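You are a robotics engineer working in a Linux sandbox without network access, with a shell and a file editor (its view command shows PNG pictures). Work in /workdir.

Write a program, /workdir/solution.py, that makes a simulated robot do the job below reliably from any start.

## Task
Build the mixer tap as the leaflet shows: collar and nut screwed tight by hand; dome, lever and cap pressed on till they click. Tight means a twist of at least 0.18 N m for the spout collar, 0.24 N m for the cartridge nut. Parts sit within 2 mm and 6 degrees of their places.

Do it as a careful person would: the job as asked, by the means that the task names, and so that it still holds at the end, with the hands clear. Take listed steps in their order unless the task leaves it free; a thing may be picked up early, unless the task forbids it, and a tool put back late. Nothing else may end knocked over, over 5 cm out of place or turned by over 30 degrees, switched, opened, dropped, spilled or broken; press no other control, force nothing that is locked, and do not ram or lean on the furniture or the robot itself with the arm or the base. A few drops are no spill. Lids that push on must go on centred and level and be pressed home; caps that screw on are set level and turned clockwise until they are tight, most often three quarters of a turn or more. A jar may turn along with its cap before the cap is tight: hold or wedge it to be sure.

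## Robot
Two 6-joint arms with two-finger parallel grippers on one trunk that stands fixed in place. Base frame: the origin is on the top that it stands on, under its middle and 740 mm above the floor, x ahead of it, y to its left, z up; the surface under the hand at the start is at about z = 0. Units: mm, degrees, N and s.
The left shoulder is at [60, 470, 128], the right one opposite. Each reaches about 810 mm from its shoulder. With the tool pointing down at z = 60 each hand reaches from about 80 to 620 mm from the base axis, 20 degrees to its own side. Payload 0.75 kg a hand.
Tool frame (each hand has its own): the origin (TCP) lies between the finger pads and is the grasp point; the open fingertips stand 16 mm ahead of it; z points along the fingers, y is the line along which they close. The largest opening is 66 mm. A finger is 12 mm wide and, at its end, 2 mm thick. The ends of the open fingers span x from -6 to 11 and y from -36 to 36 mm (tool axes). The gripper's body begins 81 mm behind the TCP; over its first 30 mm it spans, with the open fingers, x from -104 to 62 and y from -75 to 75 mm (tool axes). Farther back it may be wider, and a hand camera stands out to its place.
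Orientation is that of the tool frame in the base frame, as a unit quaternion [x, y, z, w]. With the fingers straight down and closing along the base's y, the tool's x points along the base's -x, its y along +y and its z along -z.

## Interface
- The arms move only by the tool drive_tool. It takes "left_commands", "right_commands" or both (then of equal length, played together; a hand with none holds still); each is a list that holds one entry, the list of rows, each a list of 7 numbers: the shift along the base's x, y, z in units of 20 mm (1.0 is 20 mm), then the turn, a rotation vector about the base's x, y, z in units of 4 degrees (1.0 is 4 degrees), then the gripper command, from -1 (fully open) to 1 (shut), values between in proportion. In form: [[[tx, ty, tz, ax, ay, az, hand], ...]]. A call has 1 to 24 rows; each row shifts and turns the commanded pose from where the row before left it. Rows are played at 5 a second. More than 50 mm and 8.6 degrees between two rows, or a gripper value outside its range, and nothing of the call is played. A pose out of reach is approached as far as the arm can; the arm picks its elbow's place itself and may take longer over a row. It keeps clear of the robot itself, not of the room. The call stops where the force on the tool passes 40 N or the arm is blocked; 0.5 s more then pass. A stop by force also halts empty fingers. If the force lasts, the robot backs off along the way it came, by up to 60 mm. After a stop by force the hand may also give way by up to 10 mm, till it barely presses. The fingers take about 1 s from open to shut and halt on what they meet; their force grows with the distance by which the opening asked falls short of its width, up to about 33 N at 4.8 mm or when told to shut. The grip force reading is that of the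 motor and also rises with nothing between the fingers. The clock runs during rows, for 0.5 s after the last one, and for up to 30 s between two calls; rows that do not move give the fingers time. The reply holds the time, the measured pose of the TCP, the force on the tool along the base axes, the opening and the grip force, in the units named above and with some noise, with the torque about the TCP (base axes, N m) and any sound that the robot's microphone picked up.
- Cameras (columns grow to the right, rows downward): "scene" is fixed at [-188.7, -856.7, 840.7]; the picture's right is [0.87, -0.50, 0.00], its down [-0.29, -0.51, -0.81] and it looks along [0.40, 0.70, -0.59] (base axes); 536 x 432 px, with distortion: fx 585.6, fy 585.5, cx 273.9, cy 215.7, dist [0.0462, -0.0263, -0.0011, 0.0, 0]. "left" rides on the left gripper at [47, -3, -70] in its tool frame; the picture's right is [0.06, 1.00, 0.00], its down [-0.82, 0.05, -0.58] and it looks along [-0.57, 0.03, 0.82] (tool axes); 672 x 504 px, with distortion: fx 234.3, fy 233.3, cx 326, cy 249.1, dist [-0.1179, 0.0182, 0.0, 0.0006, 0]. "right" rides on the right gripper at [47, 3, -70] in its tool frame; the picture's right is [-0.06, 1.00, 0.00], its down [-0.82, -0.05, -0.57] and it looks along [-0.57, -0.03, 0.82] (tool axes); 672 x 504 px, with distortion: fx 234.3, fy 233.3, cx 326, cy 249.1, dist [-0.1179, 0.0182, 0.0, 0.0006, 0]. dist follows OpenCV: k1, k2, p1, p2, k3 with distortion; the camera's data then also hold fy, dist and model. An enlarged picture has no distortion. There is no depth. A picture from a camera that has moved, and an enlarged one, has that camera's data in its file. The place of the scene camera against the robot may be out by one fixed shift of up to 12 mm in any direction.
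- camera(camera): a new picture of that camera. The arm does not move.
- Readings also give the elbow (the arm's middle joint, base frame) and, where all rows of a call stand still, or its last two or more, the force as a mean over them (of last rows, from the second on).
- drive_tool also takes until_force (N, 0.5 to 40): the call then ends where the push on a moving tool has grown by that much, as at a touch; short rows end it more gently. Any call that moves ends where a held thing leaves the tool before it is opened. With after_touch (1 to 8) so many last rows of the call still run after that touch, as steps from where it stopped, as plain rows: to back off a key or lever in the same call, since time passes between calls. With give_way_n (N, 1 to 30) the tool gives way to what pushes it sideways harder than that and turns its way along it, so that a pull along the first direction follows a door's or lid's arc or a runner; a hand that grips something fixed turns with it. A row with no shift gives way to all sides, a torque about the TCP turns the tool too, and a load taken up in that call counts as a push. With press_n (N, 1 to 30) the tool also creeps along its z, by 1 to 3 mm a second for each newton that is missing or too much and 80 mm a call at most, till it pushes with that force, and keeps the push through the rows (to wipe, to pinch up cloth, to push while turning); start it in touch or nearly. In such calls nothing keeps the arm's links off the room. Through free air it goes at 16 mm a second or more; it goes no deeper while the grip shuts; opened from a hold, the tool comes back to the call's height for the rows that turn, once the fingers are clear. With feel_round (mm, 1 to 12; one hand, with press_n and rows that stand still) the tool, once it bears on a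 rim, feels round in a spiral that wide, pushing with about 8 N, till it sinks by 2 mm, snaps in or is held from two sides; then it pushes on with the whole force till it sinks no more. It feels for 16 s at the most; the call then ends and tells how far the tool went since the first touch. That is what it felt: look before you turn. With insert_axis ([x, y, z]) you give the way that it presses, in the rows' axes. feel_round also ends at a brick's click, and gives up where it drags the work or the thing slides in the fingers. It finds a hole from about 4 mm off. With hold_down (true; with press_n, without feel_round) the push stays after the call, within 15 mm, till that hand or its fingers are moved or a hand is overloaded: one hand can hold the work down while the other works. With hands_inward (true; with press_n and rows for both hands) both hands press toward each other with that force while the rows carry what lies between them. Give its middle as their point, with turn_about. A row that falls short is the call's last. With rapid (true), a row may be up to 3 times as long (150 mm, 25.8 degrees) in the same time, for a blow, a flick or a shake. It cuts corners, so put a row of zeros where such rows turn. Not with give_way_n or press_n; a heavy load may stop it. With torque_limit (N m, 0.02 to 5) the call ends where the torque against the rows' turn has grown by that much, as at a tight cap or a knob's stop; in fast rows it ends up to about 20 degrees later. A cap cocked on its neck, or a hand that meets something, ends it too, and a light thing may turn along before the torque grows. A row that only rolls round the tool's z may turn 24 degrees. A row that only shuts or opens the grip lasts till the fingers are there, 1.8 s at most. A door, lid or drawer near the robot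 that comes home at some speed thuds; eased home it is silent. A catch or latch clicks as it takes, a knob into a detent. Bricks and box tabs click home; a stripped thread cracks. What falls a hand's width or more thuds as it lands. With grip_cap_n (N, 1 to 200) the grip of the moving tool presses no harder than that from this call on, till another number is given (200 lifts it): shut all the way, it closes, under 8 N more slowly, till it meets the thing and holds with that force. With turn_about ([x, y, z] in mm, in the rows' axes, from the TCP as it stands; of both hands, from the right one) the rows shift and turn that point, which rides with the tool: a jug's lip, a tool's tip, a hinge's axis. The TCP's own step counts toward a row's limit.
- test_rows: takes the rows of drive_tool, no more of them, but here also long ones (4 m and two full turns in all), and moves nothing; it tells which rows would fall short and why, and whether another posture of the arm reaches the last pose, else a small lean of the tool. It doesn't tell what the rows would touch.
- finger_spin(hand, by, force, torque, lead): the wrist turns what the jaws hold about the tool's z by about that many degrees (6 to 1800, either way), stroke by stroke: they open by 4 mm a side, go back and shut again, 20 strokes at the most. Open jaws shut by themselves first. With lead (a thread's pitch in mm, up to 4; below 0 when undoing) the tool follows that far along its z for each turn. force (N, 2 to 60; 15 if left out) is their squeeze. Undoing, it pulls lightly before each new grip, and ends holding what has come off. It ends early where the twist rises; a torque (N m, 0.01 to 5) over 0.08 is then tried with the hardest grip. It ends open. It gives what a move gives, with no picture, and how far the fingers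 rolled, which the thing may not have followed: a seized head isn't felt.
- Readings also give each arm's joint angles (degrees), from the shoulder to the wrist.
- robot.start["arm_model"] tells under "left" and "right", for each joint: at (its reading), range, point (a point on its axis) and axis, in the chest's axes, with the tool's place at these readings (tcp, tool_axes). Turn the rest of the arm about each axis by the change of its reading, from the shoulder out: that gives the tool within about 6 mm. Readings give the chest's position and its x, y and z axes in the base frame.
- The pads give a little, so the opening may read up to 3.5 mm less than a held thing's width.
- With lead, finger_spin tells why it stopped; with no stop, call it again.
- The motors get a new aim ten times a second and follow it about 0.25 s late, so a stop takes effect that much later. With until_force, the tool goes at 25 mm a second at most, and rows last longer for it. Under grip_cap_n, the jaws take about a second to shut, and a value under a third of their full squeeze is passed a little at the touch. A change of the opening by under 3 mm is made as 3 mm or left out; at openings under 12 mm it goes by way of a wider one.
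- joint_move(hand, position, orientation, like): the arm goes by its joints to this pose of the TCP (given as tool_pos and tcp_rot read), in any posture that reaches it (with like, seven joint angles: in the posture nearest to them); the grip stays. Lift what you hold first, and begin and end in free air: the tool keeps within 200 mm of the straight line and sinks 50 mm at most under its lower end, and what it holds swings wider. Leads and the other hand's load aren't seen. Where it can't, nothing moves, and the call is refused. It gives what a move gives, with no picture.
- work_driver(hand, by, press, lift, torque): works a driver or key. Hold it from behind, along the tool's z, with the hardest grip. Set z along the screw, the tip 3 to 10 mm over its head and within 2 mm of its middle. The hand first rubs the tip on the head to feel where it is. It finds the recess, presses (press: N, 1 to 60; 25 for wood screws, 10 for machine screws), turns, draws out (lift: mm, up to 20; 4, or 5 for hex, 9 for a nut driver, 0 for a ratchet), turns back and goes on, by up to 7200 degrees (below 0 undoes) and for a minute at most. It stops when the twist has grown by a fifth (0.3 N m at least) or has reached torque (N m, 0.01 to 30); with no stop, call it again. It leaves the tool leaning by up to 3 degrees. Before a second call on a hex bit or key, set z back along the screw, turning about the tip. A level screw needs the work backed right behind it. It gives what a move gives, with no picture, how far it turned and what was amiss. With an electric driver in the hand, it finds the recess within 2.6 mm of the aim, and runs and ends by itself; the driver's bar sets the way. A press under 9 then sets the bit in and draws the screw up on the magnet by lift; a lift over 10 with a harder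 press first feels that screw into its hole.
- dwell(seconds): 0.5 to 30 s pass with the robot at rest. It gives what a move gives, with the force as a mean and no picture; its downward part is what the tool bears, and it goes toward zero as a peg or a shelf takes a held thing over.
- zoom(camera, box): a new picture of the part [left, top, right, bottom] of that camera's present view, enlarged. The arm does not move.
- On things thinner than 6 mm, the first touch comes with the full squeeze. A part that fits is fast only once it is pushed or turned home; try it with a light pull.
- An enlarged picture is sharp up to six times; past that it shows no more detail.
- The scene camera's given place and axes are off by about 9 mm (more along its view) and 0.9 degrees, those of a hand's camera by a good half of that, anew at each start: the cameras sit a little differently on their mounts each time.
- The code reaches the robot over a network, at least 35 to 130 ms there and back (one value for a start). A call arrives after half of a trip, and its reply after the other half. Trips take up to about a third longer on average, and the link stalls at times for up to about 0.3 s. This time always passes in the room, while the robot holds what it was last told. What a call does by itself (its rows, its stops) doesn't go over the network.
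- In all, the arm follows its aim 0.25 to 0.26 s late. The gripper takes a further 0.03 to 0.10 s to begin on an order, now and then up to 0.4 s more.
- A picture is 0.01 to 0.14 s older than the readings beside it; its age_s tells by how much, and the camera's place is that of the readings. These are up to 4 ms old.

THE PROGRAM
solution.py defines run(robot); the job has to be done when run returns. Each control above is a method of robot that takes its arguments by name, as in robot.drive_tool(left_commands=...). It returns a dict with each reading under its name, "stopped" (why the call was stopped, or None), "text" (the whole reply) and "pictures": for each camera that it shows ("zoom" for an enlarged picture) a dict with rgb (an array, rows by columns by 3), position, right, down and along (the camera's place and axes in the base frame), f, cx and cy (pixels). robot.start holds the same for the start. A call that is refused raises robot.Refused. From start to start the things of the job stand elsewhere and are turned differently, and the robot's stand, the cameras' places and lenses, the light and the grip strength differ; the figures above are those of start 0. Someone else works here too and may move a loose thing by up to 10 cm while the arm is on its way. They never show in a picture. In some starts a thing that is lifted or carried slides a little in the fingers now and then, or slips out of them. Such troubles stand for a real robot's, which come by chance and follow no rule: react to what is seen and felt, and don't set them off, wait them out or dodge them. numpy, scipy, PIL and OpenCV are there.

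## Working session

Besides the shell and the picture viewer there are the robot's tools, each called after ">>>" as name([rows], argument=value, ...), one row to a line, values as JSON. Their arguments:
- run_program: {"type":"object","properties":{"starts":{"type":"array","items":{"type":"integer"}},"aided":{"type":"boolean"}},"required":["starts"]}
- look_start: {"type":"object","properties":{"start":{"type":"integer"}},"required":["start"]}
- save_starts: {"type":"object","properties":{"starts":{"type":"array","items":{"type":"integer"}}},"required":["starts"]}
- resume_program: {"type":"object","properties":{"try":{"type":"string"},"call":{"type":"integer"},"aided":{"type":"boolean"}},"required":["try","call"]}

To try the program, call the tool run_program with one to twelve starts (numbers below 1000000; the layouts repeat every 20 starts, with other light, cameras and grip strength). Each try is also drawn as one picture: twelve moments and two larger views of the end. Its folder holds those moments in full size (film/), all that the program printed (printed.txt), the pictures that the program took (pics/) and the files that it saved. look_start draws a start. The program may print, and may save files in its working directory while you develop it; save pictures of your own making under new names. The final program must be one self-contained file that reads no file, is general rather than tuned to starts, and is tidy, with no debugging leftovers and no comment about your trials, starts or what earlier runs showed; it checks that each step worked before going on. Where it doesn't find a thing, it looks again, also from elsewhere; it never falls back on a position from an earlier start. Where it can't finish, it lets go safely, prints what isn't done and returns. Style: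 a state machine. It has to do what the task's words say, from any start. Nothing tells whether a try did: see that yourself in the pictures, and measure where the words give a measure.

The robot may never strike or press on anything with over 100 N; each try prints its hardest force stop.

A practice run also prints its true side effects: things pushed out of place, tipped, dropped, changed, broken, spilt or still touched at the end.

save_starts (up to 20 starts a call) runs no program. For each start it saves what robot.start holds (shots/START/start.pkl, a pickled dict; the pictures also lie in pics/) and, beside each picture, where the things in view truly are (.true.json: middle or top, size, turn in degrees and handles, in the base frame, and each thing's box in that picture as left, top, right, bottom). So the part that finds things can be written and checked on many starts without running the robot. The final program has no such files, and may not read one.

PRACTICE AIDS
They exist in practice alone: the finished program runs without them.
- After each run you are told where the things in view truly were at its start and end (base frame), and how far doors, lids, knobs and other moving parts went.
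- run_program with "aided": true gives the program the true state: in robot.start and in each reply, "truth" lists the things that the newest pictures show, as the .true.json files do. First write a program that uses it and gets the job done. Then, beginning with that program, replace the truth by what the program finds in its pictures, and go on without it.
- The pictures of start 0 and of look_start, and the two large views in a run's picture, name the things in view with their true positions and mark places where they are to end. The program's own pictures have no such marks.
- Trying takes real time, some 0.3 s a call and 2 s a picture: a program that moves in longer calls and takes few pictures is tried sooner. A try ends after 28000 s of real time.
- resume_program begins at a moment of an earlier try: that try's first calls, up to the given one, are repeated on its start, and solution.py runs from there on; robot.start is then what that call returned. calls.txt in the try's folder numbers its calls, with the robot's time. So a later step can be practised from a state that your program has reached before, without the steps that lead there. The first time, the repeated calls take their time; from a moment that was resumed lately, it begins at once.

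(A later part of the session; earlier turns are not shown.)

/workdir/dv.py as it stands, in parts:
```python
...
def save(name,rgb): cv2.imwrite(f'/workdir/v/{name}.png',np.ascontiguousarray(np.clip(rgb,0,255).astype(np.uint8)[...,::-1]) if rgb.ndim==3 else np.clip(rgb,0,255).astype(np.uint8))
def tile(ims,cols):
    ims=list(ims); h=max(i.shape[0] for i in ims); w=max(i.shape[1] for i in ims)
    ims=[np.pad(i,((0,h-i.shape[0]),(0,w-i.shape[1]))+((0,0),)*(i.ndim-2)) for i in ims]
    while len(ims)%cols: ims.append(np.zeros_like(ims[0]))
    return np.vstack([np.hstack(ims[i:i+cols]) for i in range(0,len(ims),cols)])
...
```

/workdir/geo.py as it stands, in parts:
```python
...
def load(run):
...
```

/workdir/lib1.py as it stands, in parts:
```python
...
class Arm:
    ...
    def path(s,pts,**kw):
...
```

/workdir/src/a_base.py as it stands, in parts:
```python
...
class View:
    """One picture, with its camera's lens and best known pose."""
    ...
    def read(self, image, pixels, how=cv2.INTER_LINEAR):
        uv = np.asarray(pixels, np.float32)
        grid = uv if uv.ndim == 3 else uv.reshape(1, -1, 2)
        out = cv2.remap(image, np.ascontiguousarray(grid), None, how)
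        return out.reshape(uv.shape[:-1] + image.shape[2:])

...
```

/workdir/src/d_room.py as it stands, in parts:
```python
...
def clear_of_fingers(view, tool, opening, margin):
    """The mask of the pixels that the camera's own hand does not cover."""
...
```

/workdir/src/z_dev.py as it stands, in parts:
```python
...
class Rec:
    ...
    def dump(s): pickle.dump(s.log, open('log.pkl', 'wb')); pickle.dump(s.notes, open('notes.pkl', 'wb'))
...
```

>>> run_program(starts=[0,1,2,3,4,5,6,7,8,9], aided=true)

```text
start 0: the program ran to its end; ended at 157 s after 65 calls; force stops 0; side effects: none; picture: runs/027_start0/film.png
truly, at the start (base frame, mm): slide ring middle [470.0, 255.0, 27.0], turned 180.0 degrees; tap spout middle [416.0, 155.0, 52.0], turned -90.0 degrees; slide ring middle [380.0, 255.0, 27.0], turned 180.0 degrees; tap cartridge middle [479.0, -133.0, 54.0], turned 5.0 degrees; spout collar middle [261.0, 224.0, 19.0], turned 115.0 degrees; cartridge nut middle [420.0, -175.0, 23.0], turned -90.0 degrees; dome cover middle [488.0, -208.0, 22.0], turned -101.0 degrees; tap lever middle [447.0, -275.0, 32.0], turned -90.0 degrees; lever cap middle [330.0, -265.0, 26.0], turned -90.0 degrees; tap body middle [370.0, -15.0, 87.0], turned -90.0 degrees; tap parts board middle [370.0, -15.0, 31.0], turned -90.0 degrees; mixer tap leaflet middle [672.0, -90.0, 133.0], turned -93.0 degrees
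truly, at the end (base frame, mm): slide ring middle [470.0, 255.0, 27.0], turned 180.0 degrees; tap spout middle [416.0, 155.0, 52.0], turned -90.0 degrees; slide ring middle [380.0, 255.0, 27.0], turned 180.0 degrees; tap cartridge middle [479.0, -133.0, 54.0], turned 5.0 degrees; spout collar middle [261.0, 224.0, 19.0], turned 115.0 degrees; cartridge nut middle [420.0, -175.0, 23.0], turned -90.0 degrees; dome cover middle [488.0, -208.0, 22.0], turned -101.0 degrees; tap lever middle [447.0, -275.0, 32.0], turned -90.0 degrees; lever cap middle [330.0, -265.0, 26.0], turned -90.0 degrees; orange t-shirt middle [672.0, -434.0, 44.0], its own corners (two of the hem, then the upper outer ends) [[680.0, -527.0, 3.0], [654.0, -423.0, 2.0], [801.0, -514.0, 12.0], [613.0, -502.0, 1.0]], the middle of its top edge [704.0, -323.0, 5.0], 12% lying open; tap body middle [370.0, -15.0, 87.0], turned -90.0 degrees; mixer tap leaflet middle [672.0, -90.0, 133.0], turned -93.0 degrees; tap parts board middle [370.0, -15.0, 31.0], turned -90.0 degrees

start 1: the program ran to its end; ended at 155 s after 65 calls; force stops 0; side effects: none; picture: runs/027_start1/film.png
truly, at the start (base frame, mm): slide ring middle [470.0, 255.0, 27.0], turned 180.0 degrees; tap spout middle [416.0, 155.0, 52.0], turned -90.0 degrees; slide ring middle [380.0, 255.0, 27.0], turned 180.0 degrees; tap cartridge middle [495.0, -1.0, 54.0], turned -107.0 degrees; spout collar middle [275.0, 241.0, 19.0], turned 136.0 degrees; cartridge nut middle [513.0, -136.0, 23.0], turned -76.0 degrees; dome cover middle [520.0, -211.0, 22.0], turned 83.0 degrees; tap lever middle [447.0, -275.0, 32.0], turned -90.0 degrees; lever cap middle [330.0, -265.0, 26.0], turned -90.0 degrees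; tap body middle [370.0, -15.0, 87.0], turned -90.0 degrees; tap parts board middle [370.0, -15.0, 31.0], turned -90.0 degrees; mixer tap leaflet middle [684.0, 42.0, 133.0], turned -86.0 degrees
truly, at the end (base frame, mm): slide ring middle [470.0, 255.0, 27.0], turned 180.0 degrees; tap spout middle [416.0, 155.0, 52.0], turned -90.0 degrees; slide ring middle [380.0, 255.0, 27.0], turned 180.0 degrees; tap cartridge middle [495.0, -1.0, 54.0], turned -107.0 degrees; spout collar middle [275.0, 241.0, 19.0], turned 136.0 degrees; cartridge nut middle [513.0, -136.0, 23.0], turned -76.0 degrees; dome cover middle [520.0, -211.0, 22.0], turned 83.0 degrees; tap lever middle [447.0, -275.0, 32.0], turned -90.0 degrees; lever cap middle [330.0, -265.0, 26.0], turned -90.0 degrees; orange t-shirt middle [672.0, -434.0, 44.0], its own corners (two of the hem, then the upper outer ends) [[680.0, -527.0, 3.0], [654.0, -423.0, 2.0], [801.0, -514.0, 12.0], [613.0, -502.0, 1.0]], the middle of its top edge [704.0, -323.0, 5.0], 12% lying open; tap body middle [370.0, -15.0, 87.0], turned -90.0 degrees; tap parts board middle [370.0, -15.0, 31.0], turned -90.0 degrees; mixer tap leaflet middle [684.0, 42.0, 133.0], turned -86.0 degrees

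start 2: the program ran to its end; ended at 158 s after 65 calls; force stops 0; side effects: none; picture: runs/027_start2/film.png
truly, at the start (base frame, mm): slide ring middle [470.0, 255.0, 27.0], turned 180.0 degrees; tap spout middle [416.0, 155.0, 52.0], turned -90.0 degrees; slide ring middle [380.0, 255.0, 27.0], turned 180.0 degrees; tap cartridge middle [521.0, 68.0, 54.0], turned 40.0 degrees; spout collar middle [205.0, 202.0, 17.0], turned -40.0 degrees; cartridge nut middle [420.0, -211.0, 23.0], turned 131.0 degrees; dome cover middle [528.0, -195.0, 22.0], turned -160.0 degrees; tap lever middle [447.0, -275.0, 32.0], turned -90.0 degrees; lever cap middle [330.0, -265.0, 26.0], turned -90.0 degrees; tap body middle [370.0, -15.0, 87.0], turned -90.0 degrees; tap parts board middle [370.0, -15.0, 31.0], turned -90.0 degrees; mixer tap leaflet middle [690.0, -10.0, 133.0], turned -88.0 degrees
truly, at the end (base frame, mm): slide ring middle [470.0, 255.0, 27.0], turned 180.0 degrees; tap spout middle [416.0, 155.0, 52.0], turned -90.0 degrees; slide ring middle [380.0, 255.0, 27.0], turned 180.0 degrees; tap cartridge middle [521.0, 68.0, 54.0], turned 40.0 degrees; spout collar middle [205.0, 202.0, 17.0], turned -40.0 degrees; cartridge nut middle [420.0, -211.0, 23.0], turned 131.0 degrees; dome cover middle [528.0, -195.0, 22.0], turned -160.0 degrees; tap lever middle [447.0, -275.0, 32.0], turned -90.0 degrees; lever cap middle [330.0, -265.0, 26.0], turned -90.0 degrees; orange t-shirt middle [672.0, -434.0, 44.0], its own corners (two of the hem, then the upper outer ends) [[680.0, -527.0, 3.0], [654.0, -423.0, 2.0], [801.0, -514.0, 12.0], [613.0, -502.0, 1.0]], the middle of its top edge [704.0, -323.0, 5.0], 12% lying open; tap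 body middle [370.0, -15.0, 87.0], turned -90.0 degrees; tap parts board middle [370.0, -15.0, 31.0], turned -90.0 degrees; mixer tap leaflet middle [690.0, -10.0, 133.0], turned -88.0 degrees

start 3: the program ran to its end; ended at 159 s after 65 calls; force stops 0; side effects: none; picture: runs/027_start3/film.png
truly, at the start (base frame, mm): slide ring middle [470.0, 205.0, 27.0], turned 180.0 degrees; tap spout middle [416.0, 105.0, 52.0], turned -90.0 degrees; slide ring middle [380.0, 205.0, 27.0], turned 180.0 degrees; tap cartridge middle [516.0, -16.0, 54.0], turned 54.0 degrees; spout collar middle [260.0, 177.0, 19.0], turned -70.0 degrees; cartridge nut middle [420.0, -225.0, 23.0], turned -90.0 degrees; dome cover middle [535.0, -211.0, 21.0], turned 164.0 degrees; tap lever middle [447.0, -325.0, 32.0], turned -90.0 degrees; lever cap middle [330.0, -315.0, 26.0], turned -90.0 degrees; tap body middle [370.0, -65.0, 87.0], turned -90.0 degrees; tap parts board middle [370.0, -65.0, 31.0], turned -90.0 degrees; mixer tap leaflet middle [680.0, -92.0, 133.0], turned -91.0 degrees
truly, at the end (base frame, mm): slide ring middle [470.0, 205.0, 27.0], turned 180.0 degrees; tap spout middle [416.0, 105.0, 52.0], turned -90.0 degrees; slide ring middle [380.0, 205.0, 27.0], turned 180.0 degrees; tap cartridge middle [516.0, -16.0, 54.0], turned 54.0 degrees; spout collar middle [260.0, 177.0, 19.0], turned -70.0 degrees; cartridge nut middle [420.0, -225.0, 23.0], turned -90.0 degrees; dome cover middle [535.0, -211.0, 21.0], turned 164.0 degrees; tap lever middle [447.0, -325.0, 32.0], turned -90.0 degrees; lever cap middle [330.0, -315.0, 26.0], turned -90.0 degrees; orange t-shirt middle [672.0, -484.0, 44.0], its own corners (two of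 the hem, then the upper outer ends) [[680.0, -577.0, 3.0], [654.0, -473.0, 2.0], [801.0, -564.0, 12.0], [613.0, -552.0, 1.0]], the middle of its top edge [704.0, -373.0, 5.0], 12% lying open; tap body middle [370.0, -65.0, 87.0], turned -90.0 degrees; tap parts board middle [370.0, -65.0, 31.0], turned -90.0 degrees; mixer tap leaflet middle [680.0, -92.0, 133.0], turned -91.0 degrees

start 4: the program ran to its end; ended at 180 s after 77 calls; force stops 0; side effects: none; picture: runs/027_start4/film.png
truly, at the start (base frame, mm): slide ring middle [470.0, 255.0, 27.0], turned 180.0 degrees; tap spout middle [416.0, 155.0, 52.0], turned -90.0 degrees; slide ring middle [380.0, 255.0, 27.0], turned 180.0 degrees; tap cartridge middle [340.0, -175.0, 56.0], turned -90.0 degrees; spout collar middle [195.0, 209.0, 15.0], turned -99.0 degrees; cartridge nut middle [420.0, -175.0, 23.0], turned -90.0 degrees; dome cover middle [512.0, -4.0, 22.0], turned 78.0 degrees; tap lever middle [447.0, -275.0, 32.0], turned -90.0 degrees; lever cap middle [330.0, -265.0, 26.0], turned -90.0 degrees; tap body middle [370.0, -15.0, 87.0], turned -90.0 degrees; tap parts board middle [370.0, -15.0, 31.0], turned -90.0 degrees; mixer tap leaflet middle [658.0, 11.0, 133.0], turned -89.0 degrees
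truly, at the end (base frame, mm): slide ring middle [470.0, 255.0, 27.0], turned 180.0 degrees; tap spout middle [416.0, 155.0, 52.0], turned -90.0 degrees; slide ring middle [380.0, 255.0, 27.0], turned 180.0 degrees; tap cartridge middle [340.0, -175.0, 56.0], turned -90.0 degrees; cartridge nut middle [420.0, -175.0, 23.0], turned -90.0 degrees; dome cover middle [512.0, -4.0, 22.0], turned 78.0 degrees; tap lever middle [447.0, -275.0, 32.0], turned -90.0 degrees; lever cap middle [330.0, -265.0, 26.0], turned -90.0 degrees; orange t-shirt middle [672.0, -434.0, 44.0], its own corners (two of the hem, then the upper outer ends) [[680.0, -527.0, 3.0], [654.0, -423.0, 2.0], [801.0, -514.0, 12.0], [613.0, -502.0, 1.0]], the middle of its top edge [704.0, -323.0, 5.0], 12% lying open; tap body middle [370.0, -15.0, 87.0], turned -90.0 degrees; tap parts board middle [370.0, -15.0, 31.0], turned -90.0 degrees; mixer tap leaflet middle [658.0, 11.0, 133.0], turned -89.0 degrees

start 5: the program ran to its end; ended at 159 s after 65 calls; force stops 0; side effects: none; picture: runs/027_start5/film.png
truly, at the start (base frame, mm): slide ring middle [470.0, 205.0, 27.0], turned 180.0 degrees; tap spout middle [416.0, 105.0, 52.0], turned -90.0 degrees; slide ring middle [380.0, 205.0, 27.0], turned 180.0 degrees; tap cartridge middle [596.0, -263.0, 17.0], turned 91.0 degrees; spout collar middle [170.0, 71.0, 7.0], turned -57.0 degrees; cartridge nut middle [510.0, -129.0, 23.0], turned -177.0 degrees; dome cover middle [399.0, -193.0, 22.0], turned -83.0 degrees; tap lever middle [447.0, -325.0, 32.0], turned -90.0 degrees; lever cap middle [330.0, -315.0, 26.0], turned -90.0 degrees; tap body middle [370.0, -65.0, 87.0], turned -90.0 degrees; tap parts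 board middle [370.0, -65.0, 31.0], turned -90.0 degrees; mixer tap leaflet middle [694.0, 30.0, 133.0], turned -96.0 degrees
truly, at the end (base frame, mm): slide ring middle [470.0, 205.0, 27.0], turned 180.0 degrees; tap spout middle [416.0, 105.0, 52.0], turned -90.0 degrees; slide ring middle [380.0, 205.0, 27.0], turned 180.0 degrees; tap cartridge middle [596.0, -263.0, 17.0], turned 91.0 degrees; spout collar middle [170.0, 71.0, 7.0], turned -57.0 degrees; cartridge nut middle [510.0, -129.0, 23.0], turned -177.0 degrees; dome cover middle [399.0, -193.0, 22.0], turned -83.0 degrees; tap lever middle [447.0, -325.0, 32.0], turned -90.0 degrees; lever cap middle [330.0, -315.0, 26.0], turned -90.0 degrees; tap body middle [370.0, -65.0, 87.0], turned -90.0 degrees; orange t-shirt middle [672.0, -484.0, 44.0], its own corners (two of the hem, then the upper outer ends) [[680.0, -577.0, 3.0], [654.0, -473.0, 2.0], [801.0, -564.0, 12.0], [613.0, -552.0, 1.0]], the middle of its top edge [704.0, -373.0, 5.0], 12% lying open; tap parts board middle [370.0, -65.0, 31.0], turned -90.0 degrees; mixer tap leaflet middle [694.0, 30.0, 133.0], turned -96.0 degrees

start 6: the program ran to its end; ended at 178 s after 77 calls; force stops 0; side effects: none; picture: runs/027_start6/film.png
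truly, at the start (base frame, mm): slide ring middle [470.0, 255.0, 27.0], turned 180.0 degrees; tap spout middle [416.0, 155.0, 52.0], turned -90.0 degrees; slide ring middle [380.0, 255.0, 27.0], turned 180.0 degrees; tap cartridge middle [340.0, -175.0, 56.0], turned -90.0 degrees; spout collar middle [199.0, 218.0, 15.0], turned 134.0 degrees; cartridge nut middle [523.0, -108.0, 23.0], turned -40.0 degrees; dome cover middle [432.0, -190.0, 22.0], turned 135.0 degrees; tap lever middle [447.0, -275.0, 32.0], turned -90.0 degrees; lever cap middle [330.0, -265.0, 26.0], turned -90.0 degrees; tap body middle [370.0, -15.0, 87.0], turned -90.0 degrees; tap parts board middle [370.0, -15.0, 31.0], turned -90.0 degrees; mixer tap leaflet middle [670.0, 0.0, 133.0], turned -89.0 degrees
truly, at the end (base frame, mm): slide ring middle [470.0, 255.0, 27.0], turned 180.0 degrees; tap spout middle [416.0, 155.0, 52.0], turned -90.0 degrees; slide ring middle [380.0, 255.0, 27.0], turned 180.0 degrees; tap cartridge middle [340.0, -175.0, 56.0], turned -90.0 degrees; spout collar middle [199.0, 218.0, 15.0], turned 134.0 degrees; cartridge nut middle [523.0, -108.0, 23.0], turned -40.0 degrees; dome cover middle [432.0, -190.0, 22.0], turned 135.0 degrees; tap lever middle [447.0, -275.0, 32.0], turned -90.0 degrees; lever cap middle [330.0, -265.0, 26.0], turned -90.0 degrees; tap body middle [370.0, -15.0, 87.0], turned -90.0 degrees; orange t-shirt middle [672.0, -434.0, 44.0], its own corners (two of the hem, then the upper outer ends) [[680.0, -527.0, 3.0], [654.0, -423.0, 2.0], [801.0, -514.0, 12.0], [613.0, -502.0, 1.0]], the middle of its top edge [704.0, -323.0, 5.0], 12% lying open; tap parts board middle [370.0, -15.0, 31.0], turned -90.0 degrees; mixer tap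 leaflet middle [670.0, 0.0, 133.0], turned -89.0 degrees

start 7: the program ran to its end; ended at 171 s after 77 calls; force stops 0; side effects: none; picture: runs/027_start7/film.png
truly, at the start (base frame, mm): slide ring middle [470.0, 255.0, 27.0], turned 180.0 degrees; tap spout middle [416.0, 155.0, 52.0], turned -90.0 degrees; slide ring middle [380.0, 255.0, 27.0], turned 180.0 degrees; tap cartridge middle [585.0, -49.0, 35.0], turned 137.0 degrees; spout collar middle [212.0, 221.0, 19.0], turned 177.0 degrees; cartridge nut middle [391.0, -165.0, 23.0], turned 39.0 degrees; dome cover middle [535.0, -162.0, 21.0], turned -111.0 degrees; tap lever middle [447.0, -275.0, 32.0], turned -90.0 degrees; lever cap middle [330.0, -265.0, 26.0], turned -90.0 degrees; tap body middle [370.0, -15.0, 87.0], turned -90.0 degrees; tap parts board middle [370.0, -15.0, 31.0], turned -90.0 degrees; mixer tap leaflet middle [693.0, -27.0, 133.0], turned -89.0 degrees
truly, at the end (base frame, mm): slide ring middle [470.0, 255.0, 27.0], turned 180.0 degrees; tap spout middle [416.0, 155.0, 52.0], turned -90.0 degrees; slide ring middle [380.0, 255.0, 27.0], turned 180.0 degrees; tap cartridge middle [585.0, -49.0, 35.0], turned 137.0 degrees; spout collar middle [212.0, 221.0, 19.0], turned 177.0 degrees; cartridge nut middle [391.0, -165.0, 23.0], turned 39.0 degrees; dome cover middle [535.0, -162.0, 21.0], turned -111.0 degrees; tap lever middle [447.0, -275.0, 32.0], turned -90.0 degrees; lever cap middle [330.0, -265.0, 26.0], turned -90.0 degrees; tap body middle [370.0, -15.0, 87.0], turned -90.0 degrees; orange t-shirt middle [672.0, -434.0, 44.0], its own corners (two of the hem, then the upper outer ends) [[680.0, -527.0, 3.0], [654.0, -423.0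, 2.0], [801.0, -514.0, 12.0], [613.0, -502.0, 1.0]], the middle of its top edge [704.0, -323.0, 5.0], 12% lying open; tap parts board middle [370.0, -15.0, 31.0], turned -90.0 degrees; mixer tap leaflet middle [693.0, -27.0, 133.0], turned -89.0 degrees

start 8: the program ran to its end; ended at 158 s after 65 calls; force stops 0; side effects: none; picture: runs/027_start8/film.png
truly, at the start (base frame, mm): slide ring middle [470.0, 255.0, 27.0], turned 180.0 degrees; tap spout middle [416.0, 155.0, 52.0], turned -90.0 degrees; slide ring middle [380.0, 255.0, 27.0], turned 180.0 degrees; tap cartridge middle [551.0, 23.0, 17.0], turned 5.0 degrees; spout collar middle [187.0, 201.0, 13.0], turned 60.0 degrees; cartridge nut middle [383.0, -160.0, 23.0], turned 69.0 degrees; dome cover middle [524.0, -124.0, 22.0], turned -78.0 degrees; tap lever middle [447.0, -275.0, 32.0], turned -90.0 degrees; lever cap middle [330.0, -265.0, 26.0], turned -90.0 degrees; tap body middle [370.0, -15.0, 87.0], turned -90.0 degrees; tap parts board middle [370.0, -15.0, 31.0], turned -90.0 degrees; mixer tap leaflet middle [690.0, -15.0, 133.0], turned -90.0 degrees
truly, at the end (base frame, mm): slide ring middle [470.0, 255.0, 27.0], turned 180.0 degrees; tap spout middle [416.0, 155.0, 52.0], turned -90.0 degrees; slide ring middle [380.0, 255.0, 27.0], turned 180.0 degrees; tap cartridge middle [551.0, 23.0, 17.0], turned 5.0 degrees; spout collar middle [187.0, 201.0, 13.0], turned 60.0 degrees; cartridge nut middle [383.0, -160.0, 23.0], turned 69.0 degrees; dome cover middle [524.0, -124.0, 22.0], turned -78.0 degrees; tap lever middle [447.0, -275.0, 32.0], turned -90.0 degrees; lever cap middle [330.0, -265.0, 26.0], turned -90.0 degrees; tap body middle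 [370.0, -15.0, 87.0], turned -90.0 degrees; orange t-shirt middle [672.0, -434.0, 44.0], its own corners (two of the hem, then the upper outer ends) [[680.0, -527.0, 3.0], [654.0, -423.0, 2.0], [801.0, -514.0, 12.0], [613.0, -502.0, 1.0]], the middle of its top edge [704.0, -323.0, 5.0], 12% lying open; tap parts board middle [370.0, -15.0, 31.0], turned -90.0 degrees; mixer tap leaflet middle [690.0, -15.0, 133.0], turned -90.0 degrees

start 9: the program ran to its end; ended at 156 s after 65 calls; force stops 0; side effects: none; picture: runs/027_start9/film.png
truly, at the start (base frame, mm): slide ring middle [470.0, 255.0, 27.0], turned 180.0 degrees; tap spout middle [416.0, 155.0, 52.0], turned -90.0 degrees; slide ring middle [380.0, 255.0, 27.0], turned 180.0 degrees; tap cartridge middle [416.0, -213.0, 54.0], turned 84.0 degrees; spout collar middle [199.0, 205.0, 15.0], turned -14.0 degrees; cartridge nut middle [519.0, -67.0, 23.0], turned -35.0 degrees; dome cover middle [485.0, -207.0, 22.0], turned 47.0 degrees; tap lever middle [447.0, -275.0, 32.0], turned -90.0 degrees; lever cap middle [330.0, -265.0, 26.0], turned -90.0 degrees; tap body middle [370.0, -15.0, 87.0], turned -90.0 degrees; tap parts board middle [370.0, -15.0, 31.0], turned -90.0 degrees; mixer tap leaflet middle [682.0, -1.0, 133.0], turned -93.0 degrees
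truly, at the end (base frame, mm): slide ring middle [470.0, 255.0, 27.0], turned 180.0 degrees; tap spout middle [416.0, 155.0, 52.0], turned -90.0 degrees; slide ring middle [380.0, 255.0, 27.0], turned 180.0 degrees; tap cartridge middle [416.0, -213.0, 54.0], turned 84.0 degrees; spout collar middle [199.0, 205.0, 15.0], turned -14.0 degrees; cartridge nut middle [519.0, -67.0, 23.0], turned -35.0 degrees; dome cover middle [485.0, -207.0, 22.0], turned 47.0 degrees; tap lever middle [447.0, -275.0, 32.0], turned -90.0 degrees; lever cap middle [330.0, -265.0, 26.0], turned -90.0 degrees; tap body middle [370.0, -15.0, 87.0], turned -90.0 degrees; orange t-shirt middle [672.0, -434.0, 44.0], its own corners (two of the hem, then the upper outer ends) [[680.0, -527.0, 3.0], [654.0, -423.0, 2.0], [801.0, -514.0, 12.0], [613.0, -502.0, 1.0]], the middle of its top edge [704.0, -323.0, 5.0], 12% lying open; tap parts board middle [370.0, -15.0, 31.0], turned -90.0 degrees; mixer tap leaflet middle [682.0, -1.0, 133.0], turned -93.0 degrees
```

```bash
cd /workdir && tail -n 3 runs/027_start*/log.txt
```

```text
==> runs/027_start0/log.txt <==
CHECKPOINT seen call 49 time 132.3 real 312
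end 156.8
real 375 cpu 38 {'joint_move': 3, 'n_joint_move': 2, 'drive_tool': 244, 'n_drive_tool': 33, 'camera': 50, 'n_camera': 25, 'zoom': 8, 'n_zoom': 5}

==> runs/027_start1/log.txt <==
CHECKPOINT seen call 49 time 132.4 real 336
end 155.0
real 398 cpu 37 {'joint_move': 3, 'n_joint_move': 2, 'drive_tool': 247, 'n_drive_tool': 33, 'camera': 54, 'n_camera': 25, 'zoom': 9, 'n_zoom': 5}

==> runs/027_start2/log.txt <==
CHECKPOINT seen call 49 time 132.5 real 305
end 157.8
real 367 cpu 37 {'joint_move': 3, 'n_joint_move': 2, 'drive_tool': 231, 'n_drive_tool': 33, 'camera': 41, 'n_camera': 25, 'zoom': 9, 'n_zoom': 5}

==> runs/027_start3/log.txt <==
CHECKPOINT seen call 49 time 134.9 real 311
end 158.9
real 372 cpu 38 {'joint_move': 3, 'n_joint_move': 2, 'drive_tool': 234, 'n_drive_tool': 33, 'camera': 41, 'n_camera': 25, 'zoom': 9, 'n_zoom': 5}

==> runs/027_start4/log.txt <==
CHECKPOINT seen call 49 time 136.6 real 289
end 179.3
real 386 cpu 40 {'joint_move': 3, 'n_joint_move': 2, 'drive_tool': 258, 'n_drive_tool': 37, 'camera': 46, 'n_camera': 29, 'zoom': 12, 'n_zoom': 9}

==> runs/027_start5/log.txt <==
CHECKPOINT seen call 49 time 131.7 real 285
end 158.7
real 346 cpu 34 {'joint_move': 4, 'n_joint_move': 2, 'drive_tool': 227, 'n_drive_tool': 33, 'camera': 47, 'n_camera': 25, 'zoom': 7, 'n_zoom': 5}

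==> runs/027_start6/log.txt <==
CHECKPOINT seen call 49 time 136.0 real 322
end 177.1
real 428 cpu 42 {'joint_move': 3, 'n_joint_move': 2, 'drive_tool': 258, 'n_drive_tool': 37, 'camera': 66, 'n_camera': 29, 'zoom': 17, 'n_zoom': 9}

==> runs/027_start7/log.txt <==
CHECKPOINT seen call 49 time 130.8 real 291
end 170.6
real 391 cpu 37 {'joint_move': 4, 'n_joint_move': 2, 'drive_tool': 272, 'n_drive_tool': 37, 'camera': 49, 'n_camera': 29, 'zoom': 14, 'n_zoom': 9}

==> runs/027_start8/log.txt <==
CHECKPOINT seen call 49 time 132.8 real 303
end 157.9
real 362 cpu 37 {'joint_move': 4, 'n_joint_move': 2, 'drive_tool': 231, 'n_drive_tool': 33, 'camera': 37, 'n_camera': 25, 'zoom': 7, 'n_zoom': 5}

==> runs/027_start9/log.txt <==
CHECKPOINT seen call 49 time 131.6 real 323
end 155.2
real 388 cpu 36 {'joint_move': 3, 'n_joint_move': 2, 'drive_tool': 249, 'n_drive_tool': 33, 'camera': 57, 'n_camera': 25, 'zoom': 9, 'n_zoom': 5}
```

>>> run_program(starts=[10,11,12,13,14,15,16,17,18,19], aided=true)

```text
start 10: the program ran to its end; ended at 154 s after 65 calls; force stops 0; side effects: none; picture: runs/028_start10/film.png
truly, at the start (base frame, mm): slide ring middle [470.0, 255.0, 27.0], turned 180.0 degrees; tap spout middle [416.0, 155.0, 52.0], turned -90.0 degrees; slide ring middle [380.0, 255.0, 27.0], turned 180.0 degrees; tap cartridge middle [340.0, -175.0, 56.0], turned -90.0 degrees; spout collar middle [222.0, 200.0, 19.0], turned -28.0 degrees; cartridge nut middle [527.0, -126.0, 23.0], turned -16.0 degrees; dome cover middle [509.0, -17.0, 22.0], turned -90.0 degrees; tap lever middle [447.0, -275.0, 32.0], turned -90.0 degrees; lever cap middle [330.0, -265.0, 26.0], turned -90.0 degrees; tap body middle [370.0, -15.0, 87.0], turned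 -90.0 degrees; tap parts board middle [370.0, -15.0, 31.0], turned -90.0 degrees; mixer tap leaflet middle [678.0, 34.0, 133.0], turned -93.0 degrees
truly, at the end (base frame, mm): slide ring middle [470.0, 255.0, 27.0], turned 180.0 degrees; tap spout middle [416.0, 155.0, 52.0], turned -90.0 degrees; slide ring middle [380.0, 255.0, 27.0], turned 180.0 degrees; tap cartridge middle [340.0, -175.0, 56.0], turned -90.0 degrees; spout collar middle [222.0, 200.0, 19.0], turned -28.0 degrees; cartridge nut middle [527.0, -126.0, 23.0], turned -16.0 degrees; dome cover middle [509.0, -17.0, 22.0], turned -90.0 degrees; tap lever middle [447.0, -275.0, 32.0], turned -90.0 degrees; lever cap middle [330.0, -265.0, 26.0], turned -90.0 degrees; tap body middle [370.0, -15.0, 87.0], turned -90.0 degrees; orange t-shirt middle [672.0, -434.0, 44.0], its own corners (two of the hem, then the upper outer ends) [[680.0, -527.0, 3.0], [654.0, -423.0, 2.0], [801.0, -514.0, 12.0], [613.0, -502.0, 1.0]], the middle of its top edge [704.0, -323.0, 5.0], 12% lying open; tap parts board middle [370.0, -15.0, 31.0], turned -90.0 degrees; mixer tap leaflet middle [678.0, 34.0, 133.0], turned -93.0 degrees

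start 11: the program ran to its end; ended at 170 s after 77 calls; force stops 0; side effects: none; picture: runs/028_start11/film.png
truly, at the start (base frame, mm): slide ring middle [470.0, 255.0, 27.0], turned 180.0 degrees; tap spout middle [416.0, 155.0, 52.0], turned -90.0 degrees; slide ring middle [380.0, 255.0, 27.0], turned 180.0 degrees; tap cartridge middle [340.0, -175.0, 56.0], turned -90.0 degrees; spout collar middle [285.0, 258.0, 19.0], turned 78.0 degrees; cartridge nut middle [469.0, -146.0, 23.0], turned 95.0 degrees; dome cover middle [525.0, -44.0, 22.0], turned 72.0 degrees; tap lever middle [601.0, -277.0, 11.0], turned 104.0 degrees; lever cap middle [330.0, -265.0, 26.0], turned -90.0 degrees; tap body middle [370.0, -15.0, 87.0], turned -90.0 degrees; tap parts board middle [370.0, -15.0, 31.0], turned -90.0 degrees; mixer tap leaflet middle [687.0, -1.0, 133.0], turned -88.0 degrees
truly, at the end (base frame, mm): slide ring middle [470.0, 255.0, 27.0], turned 180.0 degrees; tap spout middle [416.0, 155.0, 52.0], turned -90.0 degrees; slide ring middle [380.0, 255.0, 27.0], turned 180.0 degrees; tap cartridge middle [340.0, -175.0, 56.0], turned -90.0 degrees; spout collar middle [285.0, 258.0, 19.0], turned 78.0 degrees; cartridge nut middle [469.0, -146.0, 23.0], turned 95.0 degrees; dome cover middle [525.0, -44.0, 22.0], turned 72.0 degrees; tap lever middle [601.0, -277.0, 11.0], turned 104.0 degrees; lever cap middle [330.0, -265.0, 26.0], turned -90.0 degrees; orange t-shirt middle [672.0, -434.0, 44.0], its own corners (two of the hem, then the upper outer ends) [[680.0, -527.0, 3.0], [654.0, -423.0, 2.0], [801.0, -514.0, 12.0], [613.0, -502.0, 1.0]], the middle of its top edge [704.0, -323.0, 5.0], 12% lying open; mixer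 tap leaflet middle [687.0, -1.0, 133.0], turned -88.0 degrees; tap body middle [370.0, -15.0, 87.0], turned -90.0 degrees; tap parts board middle [370.0, -15.0, 31.0], turned -90.0 degrees; folded orange t-shirt middle [979.0, -385.0, 9.0], turned -1.0 degrees; folded orange t-shirt middle [984.0, -402.0, 29.0], turned 1.0 degrees

start 12: the program ran to its end; ended at 154 s after 65 calls; force stops 0; side effects: none; picture: runs/028_start12/film.png
truly, at the start (base frame, mm): slide ring middle [470.0, 255.0, 27.0], turned 180.0 degrees; tap spout middle [416.0, 155.0, 52.0], turned -90.0 degrees; slide ring middle [380.0, 255.0, 27.0], turned 180.0 degrees; tap cartridge middle [362.0, -212.0, 54.0], turned -148.0 degrees; spout collar middle [203.0, 148.0, 17.0], turned 13.0 degrees; cartridge nut middle [496.0, -92.0, 23.0], turned -19.0 degrees; dome cover middle [543.0, -208.0, 18.0], turned 159.0 degrees; tap lever middle [447.0, -275.0, 32.0], turned -90.0 degrees; lever cap middle [330.0, -265.0, 26.0], turned -90.0 degrees; tap body middle [370.0, -15.0, 87.0], turned -90.0 degrees; tap parts board middle [370.0, -15.0, 31.0], turned -90.0 degrees; mixer tap leaflet middle [690.0, -15.0, 133.0], turned -90.0 degrees
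truly, at the end (base frame, mm): slide ring middle [470.0, 255.0, 27.0], turned 180.0 degrees; tap spout middle [416.0, 155.0, 52.0], turned -90.0 degrees; slide ring middle [380.0, 255.0, 27.0], turned 180.0 degrees; tap cartridge middle [362.0, -212.0, 54.0], turned -148.0 degrees; spout collar middle [203.0, 148.0, 17.0], turned 13.0 degrees; cartridge nut middle [496.0, -92.0, 23.0], turned -19.0 degrees; dome cover middle [543.0, -208.0, 18.0], turned 159.0 degrees; tap lever middle [447.0, -275.0, 32.0], turned -90.0 degrees; lever cap middle [330.0, -265.0, 26.0], turned -90.0 degrees; orange t-shirt middle [672.0, -434.0, 44.0], its own corners (two of the hem, then the upper outer ends) [[680.0, -527.0, 3.0], [654.0, -423.0, 2.0], [801.0, -514.0, 12.0], [613.0, -502.0, 1.0]], the middle of its top edge [704.0, -323.0, 5.0], 12% lying open; tap body middle [370.0, -15.0, 87.0], turned -90.0 degrees; tap parts board middle [370.0, -15.0, 31.0], turned -90.0 degrees; mixer tap leaflet middle [690.0, -15.0, 133.0], turned -90.0 degrees

start 13: the program ran to its end; ended at 175 s after 77 calls; force stops 0; side effects: none; picture: runs/028_start13/film.png
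truly, at the start (base frame, mm): slide ring middle [470.0, 255.0, 27.0], turned 180.0 degrees; tap spout middle [416.0, 155.0, 52.0], turned -90.0 degrees; slide ring middle [380.0, 255.0, 27.0], turned 180.0 degrees; tap cartridge middle [340.0, -175.0, 56.0], turned -90.0 degrees; spout collar middle [202.0, 233.0, 16.0], turned 42.0 degrees; cartridge nut middle [420.0, -175.0, 23.0], turned -90.0 degrees; dome cover middle [499.0, -140.0, 22.0], turned -11.0 degrees; tap lever middle [447.0, -275.0, 32.0], turned -90.0 degrees; lever cap middle [330.0, -265.0, 26.0], turned -90.0 degrees; tap body middle [370.0, -15.0, 87.0], turned -90.0 degrees; tap parts board middle [370.0, -15.0, 31.0], turned -90.0 degrees; mixer tap leaflet middle [706.0, 83.0, 133.0], turned -79.0 degrees
truly, at the end (base frame, mm): slide ring middle [470.0, 255.0, 27.0], turned 180.0 degrees; tap spout middle [416.0, 155.0, 52.0], turned -90.0 degrees; slide ring middle [380.0, 255.0, 27.0], turned 180.0 degrees; tap cartridge middle [340.0, -175.0, 56.0], turned -90.0 degrees; spout collar middle [202.0, 233.0, 16.0], turned 42.0 degrees; cartridge nut middle [420.0, -175.0, 23.0], turned -90.0 degrees; dome cover middle [499.0, -140.0, 22.0], turned -11.0 degrees; tap lever middle [447.0, -275.0, 32.0], turned -90.0 degrees; lever cap middle [330.0, -265.0, 26.0], turned -90.0 degrees; tap body middle [370.0, -15.0, 87.0], turned -90.0 degrees; orange t-shirt middle [672.0, -434.0, 44.0], its own corners (two of the hem, then the upper outer ends) [[680.0, -527.0, 3.0], [654.0, -423.0, 2.0], [801.0, -514.0, 12.0], [613.0, -502.0, 1.0]], the middle of its top edge [704.0, -323.0, 5.0], 12% lying open; tap parts board middle [370.0, -15.0, 31.0], turned -90.0 degrees

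start 14: the program ran to its end; ended at 153 s after 65 calls; force stops 0; side effects: none; picture: runs/028_start14/film.png
truly, at the start (base frame, mm): slide ring middle [470.0, 255.0, 27.0], turned 180.0 degrees; tap spout middle [416.0, 155.0, 52.0], turned -90.0 degrees; slide ring middle [380.0, 255.0, 27.0], turned 180.0 degrees; tap cartridge middle [499.0, 88.0, 54.0], turned -98.0 degrees; spout collar middle [174.0, 159.0, 7.0], turned -50.0 degrees; cartridge nut middle [385.0, -174.0, 23.0], turned -97.0 degrees; dome cover middle [460.0, -156.0, 22.0], turned -123.0 degrees; tap lever middle [447.0, -275.0, 31.0], turned -90.0 degrees; lever cap middle [330.0, -265.0, 26.0], turned -90.0 degrees; tap body middle [370.0, -15.0, 87.0], turned -90.0 degrees; tap parts board middle [370.0, -15.0, 31.0], turned -90.0 degrees; mixer tap leaflet middle [680.0, 62.0, 133.0], turned -87.0 degrees
truly, at the end (base frame, mm): slide ring middle [470.0, 255.0, 27.0], turned 180.0 degrees; tap spout middle [416.0, 155.0, 52.0], turned -90.0 degrees; slide ring middle [380.0, 255.0, 27.0], turned 180.0 degrees; tap cartridge middle [499.0, 88.0, 54.0], turned -98.0 degrees; spout collar middle [174.0, 159.0, 7.0], turned -50.0 degrees; cartridge nut middle [385.0, -174.0, 23.0], turned -97.0 degrees; dome cover middle [460.0, -156.0, 22.0], turned -123.0 degrees; tap lever middle [447.0, -275.0, 31.0], turned -90.0 degrees; lever cap middle [330.0, -265.0, 26.0], turned -90.0 degrees; orange t-shirt middle [672.0, -434.0, 44.0], its own corners (two of the hem, then the upper outer ends) [[680.0, -527.0, 3.0], [654.0, -423.0, 2.0], [801.0, -514.0, 12.0], [613.0, -502.0, 1.0]], the middle of its top edge [704.0, -323.0, 5.0], 12% lying open;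 tap body middle [370.0, -15.0, 87.0], turned -90.0 degrees; tap parts board middle [370.0, -15.0, 31.0], turned -90.0 degrees; mixer tap leaflet middle [680.0, 62.0, 133.0], turned -87.0 degrees

start 15: the program ran to its end; ended at 153 s after 65 calls; force stops 0; side effects: none; picture: runs/028_start15/film.png
truly, at the start (base frame, mm): slide ring middle [470.0, 255.0, 27.0], turned 180.0 degrees; tap spout middle [416.0, 155.0, 52.0], turned -90.0 degrees; slide ring middle [380.0, 255.0, 27.0], turned 180.0 degrees; tap cartridge middle [509.0, -184.0, 54.0], turned -164.0 degrees; spout collar middle [225.0, 136.0, 19.0], turned -166.0 degrees; cartridge nut middle [406.0, -202.0, 23.0], turned -19.0 degrees; dome cover middle [509.0, -40.0, 22.0], turned -121.0 degrees; tap lever middle [447.0, -275.0, 32.0], turned -90.0 degrees; lever cap middle [330.0, -265.0, 26.0], turned -90.0 degrees; tap body middle [370.0, -15.0, 87.0], turned -90.0 degrees; tap parts board middle [370.0, -15.0, 31.0], turned -90.0 degrees; mixer tap leaflet middle [671.0, 13.0, 133.0], turned -90.0 degrees
truly, at the end (base frame, mm): slide ring middle [470.0, 255.0, 27.0], turned 180.0 degrees; tap spout middle [416.0, 155.0, 52.0], turned -90.0 degrees; slide ring middle [380.0, 255.0, 27.0], turned 180.0 degrees; tap cartridge middle [509.0, -184.0, 54.0], turned -164.0 degrees; spout collar middle [225.0, 136.0, 19.0], turned -166.0 degrees; cartridge nut middle [406.0, -202.0, 23.0], turned -19.0 degrees; dome cover middle [509.0, -40.0, 22.0], turned -121.0 degrees; tap lever middle [447.0, -275.0, 32.0], turned -90.0 degrees; lever cap middle [330.0, -265.0, 26.0], turned -90.0 degrees; tap body middle [370.0, -15.0, 87.0], turned -90.0 degrees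; orange t-shirt middle [672.0, -434.0, 44.0], its own corners (two of the hem, then the upper outer ends) [[680.0, -527.0, 3.0], [654.0, -423.0, 2.0], [801.0, -514.0, 12.0], [613.0, -502.0, 1.0]], the middle of its top edge [704.0, -323.0, 5.0], 12% lying open; tap parts board middle [370.0, -15.0, 31.0], turned -90.0 degrees; mixer tap leaflet middle [671.0, 13.0, 133.0], turned -90.0 degrees

start 16: the program ran to its end; ended at 170 s after 77 calls; force stops 0; side effects: none; picture: runs/028_start16/film.png
truly, at the start (base frame, mm): slide ring middle [470.0, 255.0, 27.0], turned 180.0 degrees; tap spout middle [416.0, 155.0, 52.0], turned -90.0 degrees; slide ring middle [380.0, 255.0, 27.0], turned 180.0 degrees; tap cartridge middle [523.0, -182.0, 53.0], turned -78.0 degrees; spout collar middle [270.0, 193.0, 19.0], turned 12.0 degrees; cartridge nut middle [514.0, -107.0, 23.0], turned 21.0 degrees; dome cover middle [449.0, -200.0, 22.0], turned 159.0 degrees; tap lever middle [447.0, -275.0, 32.0], turned -90.0 degrees; lever cap middle [330.0, -265.0, 26.0], turned -90.0 degrees; tap body middle [370.0, -15.0, 87.0], turned -90.0 degrees; tap parts board middle [370.0, -15.0, 31.0], turned -90.0 degrees; mixer tap leaflet middle [672.0, 17.0, 133.0], turned -88.0 degrees
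truly, at the end (base frame, mm): slide ring middle [470.0, 255.0, 27.0], turned 180.0 degrees; tap spout middle [416.0, 155.0, 52.0], turned -90.0 degrees; slide ring middle [380.0, 255.0, 27.0], turned 180.0 degrees; tap cartridge middle [523.0, -182.0, 53.0], turned -78.0 degrees; spout collar middle [270.0, 193.0, 19.0], turned 12.0 degrees; cartridge nut middle [514.0, -107.0, 23.0], turned 21.0 degrees; dome cover middle [449.0, -200.0, 22.0], turned 159.0 degrees; tap lever middle [447.0, -275.0, 32.0], turned -90.0 degrees; lever cap middle [330.0, -265.0, 26.0], turned -90.0 degrees; orange t-shirt middle [672.0, -434.0, 44.0], its own corners (two of the hem, then the upper outer ends) [[680.0, -527.0, 3.0], [654.0, -423.0, 2.0], [801.0, -514.0, 12.0], [613.0, -502.0, 1.0]], the middle of its top edge [704.0, -323.0, 5.0], 12% lying open; tap body middle [370.0, -15.0, 87.0], turned -90.0 degrees; tap parts board middle [370.0, -15.0, 31.0], turned -90.0 degrees; mixer tap leaflet middle [672.0, 17.0, 133.0], turned -88.0 degrees

start 17: the program ran to its end; ended at 159 s after 65 calls; force stops 0; side effects: none; picture: runs/028_start17/film.png
truly, at the start (base frame, mm): slide ring middle [470.0, 205.0, 27.0], turned 180.0 degrees; tap spout middle [416.0, 105.0, 52.0], turned -90.0 degrees; slide ring middle [380.0, 205.0, 27.0], turned 180.0 degrees; tap cartridge middle [619.0, -202.0, 18.0], turned 85.0 degrees; spout collar middle [186.0, 125.0, 13.0], turned -111.0 degrees; cartridge nut middle [413.0, -270.0, 23.0], turned 174.0 degrees; dome cover middle [508.0, -120.0, 22.0], turned -14.0 degrees; tap lever middle [447.0, -325.0, 32.0], turned -90.0 degrees; lever cap middle [330.0, -315.0, 26.0], turned -90.0 degrees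; tap body middle [370.0, -65.0, 87.0], turned -90.0 degrees; tap parts board middle [370.0, -65.0, 31.0], turned -90.0 degrees; mixer tap leaflet middle [683.0, 50.0, 133.0], turned -85.0 degrees
truly, at the end (base frame, mm): slide ring middle [470.0, 205.0, 27.0], turned 180.0 degrees; tap spout middle [416.0, 105.0, 52.0], turned -90.0 degrees; slide ring middle [380.0, 205.0, 27.0], turned 180.0 degrees; tap cartridge middle [619.0, -202.0, 18.0], turned 85.0 degrees; spout collar middle [186.0, 125.0, 13.0], turned -111.0 degrees; cartridge nut middle [413.0, -270.0, 23.0], turned 174.0 degrees; dome cover middle [508.0, -120.0, 22.0], turned -14.0 degrees; tap lever middle [447.0, -325.0, 32.0], turned -90.0 degrees; lever cap middle [330.0, -315.0, 26.0], turned -90.0 degrees; orange t-shirt middle [672.0, -484.0, 44.0], its own corners (two of the hem, then the upper outer ends) [[680.0, -577.0, 3.0], [654.0, -473.0, 2.0], [801.0, -564.0, 12.0], [613.0, -552.0, 1.0]], the middle of its top edge [704.0, -373.0, 5.0], 12% lying open; tap body middle [370.0, -65.0, 87.0], turned -90.0 degrees; tap parts board middle [370.0, -65.0, 31.0], turned -90.0 degrees

start 18: the program ran to its end; ended at 170 s after 77 calls; force stops 0; side effects: none; picture: runs/028_start18/film.png
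truly, at the start (base frame, mm): slide ring middle [470.0, 255.0, 27.0], turned 180.0 degrees; tap spout middle [416.0, 155.0, 52.0], turned -90.0 degrees; slide ring middle [380.0, 255.0, 27.0], turned 180.0 degrees; tap cartridge middle [345.0, -213.0, 54.0], turned 178.0 degrees; spout collar middle [259.0, 189.0, 19.0], turned 28.0 degrees; cartridge nut middle [396.0, -147.0, 23.0], turned -14.0 degrees; dome cover middle [524.0, -125.0, 22.0], turned -147.0 degrees; tap lever middle [447.0, -275.0, 32.0], turned -90.0 degrees; lever cap middle [330.0, -265.0, 26.0], turned -90.0 degrees; tap body middle [370.0, -15.0, 87.0], turned -90.0 degrees; tap parts board middle [370.0, -15.0, 31.0], turned -90.0 degrees; mixer tap leaflet middle [691.0, -2.0, 133.0], turned -91.0 degrees
truly, at the end (base frame, mm): slide ring middle [470.0, 255.0, 27.0], turned 180.0 degrees; tap spout middle [416.0, 155.0, 52.0], turned -90.0 degrees; slide ring middle [380.0, 255.0, 27.0], turned 180.0 degrees; tap cartridge middle [345.0, -213.0, 54.0], turned 178.0 degrees; spout collar middle [259.0, 189.0, 19.0], turned 28.0 degrees; cartridge nut middle [396.0, -147.0, 23.0], turned -14.0 degrees; dome cover middle [524.0, -125.0, 22.0], turned -147.0 degrees; tap lever middle [447.0, -275.0, 32.0], turned -90.0 degrees; orange t-shirt middle [672.0, -434.0, 44.0], its own corners (two of the hem, then the upper outer ends) [[680.0, -527.0, 3.0], [654.0, -423.0, 2.0], [801.0, -514.0, 12.0], [613.0, -502.0, 1.0]], the middle of its top edge [704.0, -323.0, 5.0], 12% lying open; tap body middle [370.0, -15.0, 87.0], turned -90.0 degrees; tap parts board middle [370.0, -15.0, 31.0], turned -90.0 degrees; mixer tap leaflet middle [691.0, -2.0, 133.0], turned -91.0 degrees

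start 19: the program ran to its end; ended at 152 s after 65 calls; force stops 0; side effects: none; picture: runs/028_start19/film.png
truly, at the start (base frame, mm): slide ring middle [470.0, 205.0, 27.0], turned 180.0 degrees; tap spout middle [416.0, 105.0, 52.0], turned -90.0 degrees; slide ring middle [380.0, 205.0, 27.0], turned 180.0 degrees; tap cartridge middle [424.0, -238.0, 54.0], turned -167.0 degrees; spout collar middle [268.0, 197.0, 19.0], turned 13.0 degrees; cartridge nut middle [507.0, -104.0, 23.0], turned -46.0 degrees; dome cover middle [498.0, -251.0, 22.0], turned -124.0 degrees; tap lever middle [447.0, -325.0, 32.0], turned -90.0 degrees; lever cap middle [330.0, -315.0, 26.0], turned -90.0 degrees; tap body middle [370.0, -65.0, 87.0], turned -90.0 degrees; tap parts board middle [370.0, -65.0, 31.0], turned -90.0 degrees; mixer tap leaflet middle [688.0, -68.0, 133.0], turned -91.0 degrees
truly, at the end (base frame, mm): slide ring middle [470.0, 205.0, 27.0], turned 180.0 degrees; tap spout middle [416.0, 105.0, 52.0], turned -90.0 degrees; slide ring middle [380.0, 205.0, 27.0], turned 180.0 degrees; tap cartridge middle [424.0, -238.0, 54.0], turned -167.0 degrees; spout collar middle [268.0, 197.0, 19.0], turned 13.0 degrees; cartridge nut middle [507.0, -104.0, 23.0], turned -46.0 degrees; dome cover middle [498.0, -251.0, 22.0], turned -124.0 degrees; tap lever middle [447.0, -325.0, 32.0], turned -90.0 degrees; lever cap middle [330.0, -315.0, 26.0], turned -90.0 degrees; tap body middle [370.0, -65.0, 87.0], turned -90.0 degrees; orange t-shirt middle [672.0, -484.0, 44.0], its own corners (two of the hem, then the upper outer ends) [[680.0, -577.0, 3.0], [654.0, -473.0, 2.0], [801.0, -564.0, 12.0], [613.0, -552.0, 1.0]],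 the middle of its top edge [704.0, -373.0, 5.0], 12% lying open; tap parts board middle [370.0, -65.0, 31.0], turned -90.0 degrees; mixer tap leaflet middle [688.0, -68.0, 133.0], turned -91.0 degrees
```

```bash
cd /workdir && grep -h -E "survey|no view|Error" runs/02[78]_start*/log.txt
```

```text
survey 81.6 210 [6, 6]
survey 81.5 229 [6, 6]
survey 82.9 208 [6, 6]
survey 82.3 213 [6, 6]
survey 86.7 196 [6, 6]
survey 82.8 191 [6, 6]
survey 83.8 219 [6, 6]
survey 81.5 186 [6, 6]
survey 82.3 209 [6, 6]
survey 81.8 217 [6, 6]
survey 80.5 190 [6, 6]
survey 79.3 181 [6, 6]
survey 80.5 197 [6, 6]
survey 82.6 201 [6, 6]
survey 78.7 179 [6, 6]
survey 80.2 195 [6, 6]
survey 82.2 194 [6, 6]
survey 83.5 212 [6, 6]
survey 81.7 206 [6, 6]
survey 81.1 193 [6, 6]
```

```bash
cd /workdir && cat > data.py <<'E'
exec(open('/workdir/dv.py').read())
NAMES = {'lower slide ring': 'slide ring', 'upper slide ring': 'slide ring', 'spout': 'tap spout', 'collar': 'spout collar', 'cartridge': 'tap cartridge', 'nut': 'cartridge nut', 'dome': 'dome cover', 'lever': 'tap lever', 'cap': 'lever cap'}
def layout(s):
    run=f"{'027' if s<10 else '028'}_start{s}"; d='/workdir/runs/'+run
    c=f'/tmp/lay{s}.pkl'
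    log=pickle.load(open(d+'/log.pkl','rb')); S=pickle.load(open(d+'/state.pkl','rb')); notes=dict(pickle.load(open(d+'/notes.pkl','rb')))
    files=sorted(glob.glob(d+'/pics/*.png')); pics=[(i,k,p) for i,(n,kw,r) in enumerate(log) for k,p in r['pictures'].items()]
    free=pickle.load(open(c,'rb')) if os.path.exists(c) else {}
    out={}
    for kind in ('left','right','zoom'):
        fs=[f for f in files if f.endswith(f'_{kind}.png')]; ps=[x for x in pics if x[1]==kind]
        for f,(i,k,p) in zip(fs[::-1],ps[::-1]):
            st=S['views'].get(i)
            if not st: continue
            p=dict(p); p['rgb']=cv2.imread(f)[:,:,::-1].copy(); v=View(p,st['T']); v.tool=st['tool']; v.q=st['q']; v.hand=st['hand']; v.i=i; v.kind=kind; v.file=f
            if i not in free: free[i]=clear_of_fingers(v,st['tool'],st['opening'],1.0)
            v.free=free[i]; out[i]=v
    pickle.dump(free,open(c,'wb'))
    V=[out[i] for i in sorted(out)]; things={}
    for n,kw,r in log:
        for t in r.get('truth') or []: things[t['name'], round(t['centre'][0]/30) if t['name']=='slide ring' else 0]=t
    o=np.array([*things['tap body',0]['centre'][:2],0.])
    for t in things.values(): t['c']=np.array(t['centre'])-o
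    close={}
    for i,t in notes.items(): close.setdefault(t['name'],[]).append((out[i],out[i-1],np.array(t['centre'])-o))
    return dict(survey=V[:12],over=V[12:20],close=close,things=list(things.values()),log=log,S=S,o=o,dir=d)
def thing(L,name): return [t for t in L['things'] if t['name']==NAMES.get(name,name)]
E
cat > t20.py <<'E'
exec(open('/workdir/data.py').read())
ims=[]
want={2:['spout collar'],3:['dome cover'],4:['tap cartridge','spout collar'],5:['tap cartridge','spout collar'],7:['tap cartridge','dome cover','spout collar'],8:['tap cartridge','cartridge nut','spout collar'],11:['tap lever'],12:['dome cover','tap cartridge'],14:['tap cartridge','spout collar'],17:['tap cartridge'],18:['tap cartridge'],9:['tap cartridge']}
for s in range(20):
    L=layout(s)
    for n in want.get(s,[]):
        v=L['close'][n][0][0]; im=cv2.resize(v.rgb[::-1,::-1].copy(),(360,270),interpolation=cv2.INTER_AREA); cv2.putText(im,f'{s} {n}',(4,14),0,.5,(255,0,0),1); ims.append(im)
save('m',tile(ims,5))
E
python t20.py
```

```text
(no output)
```

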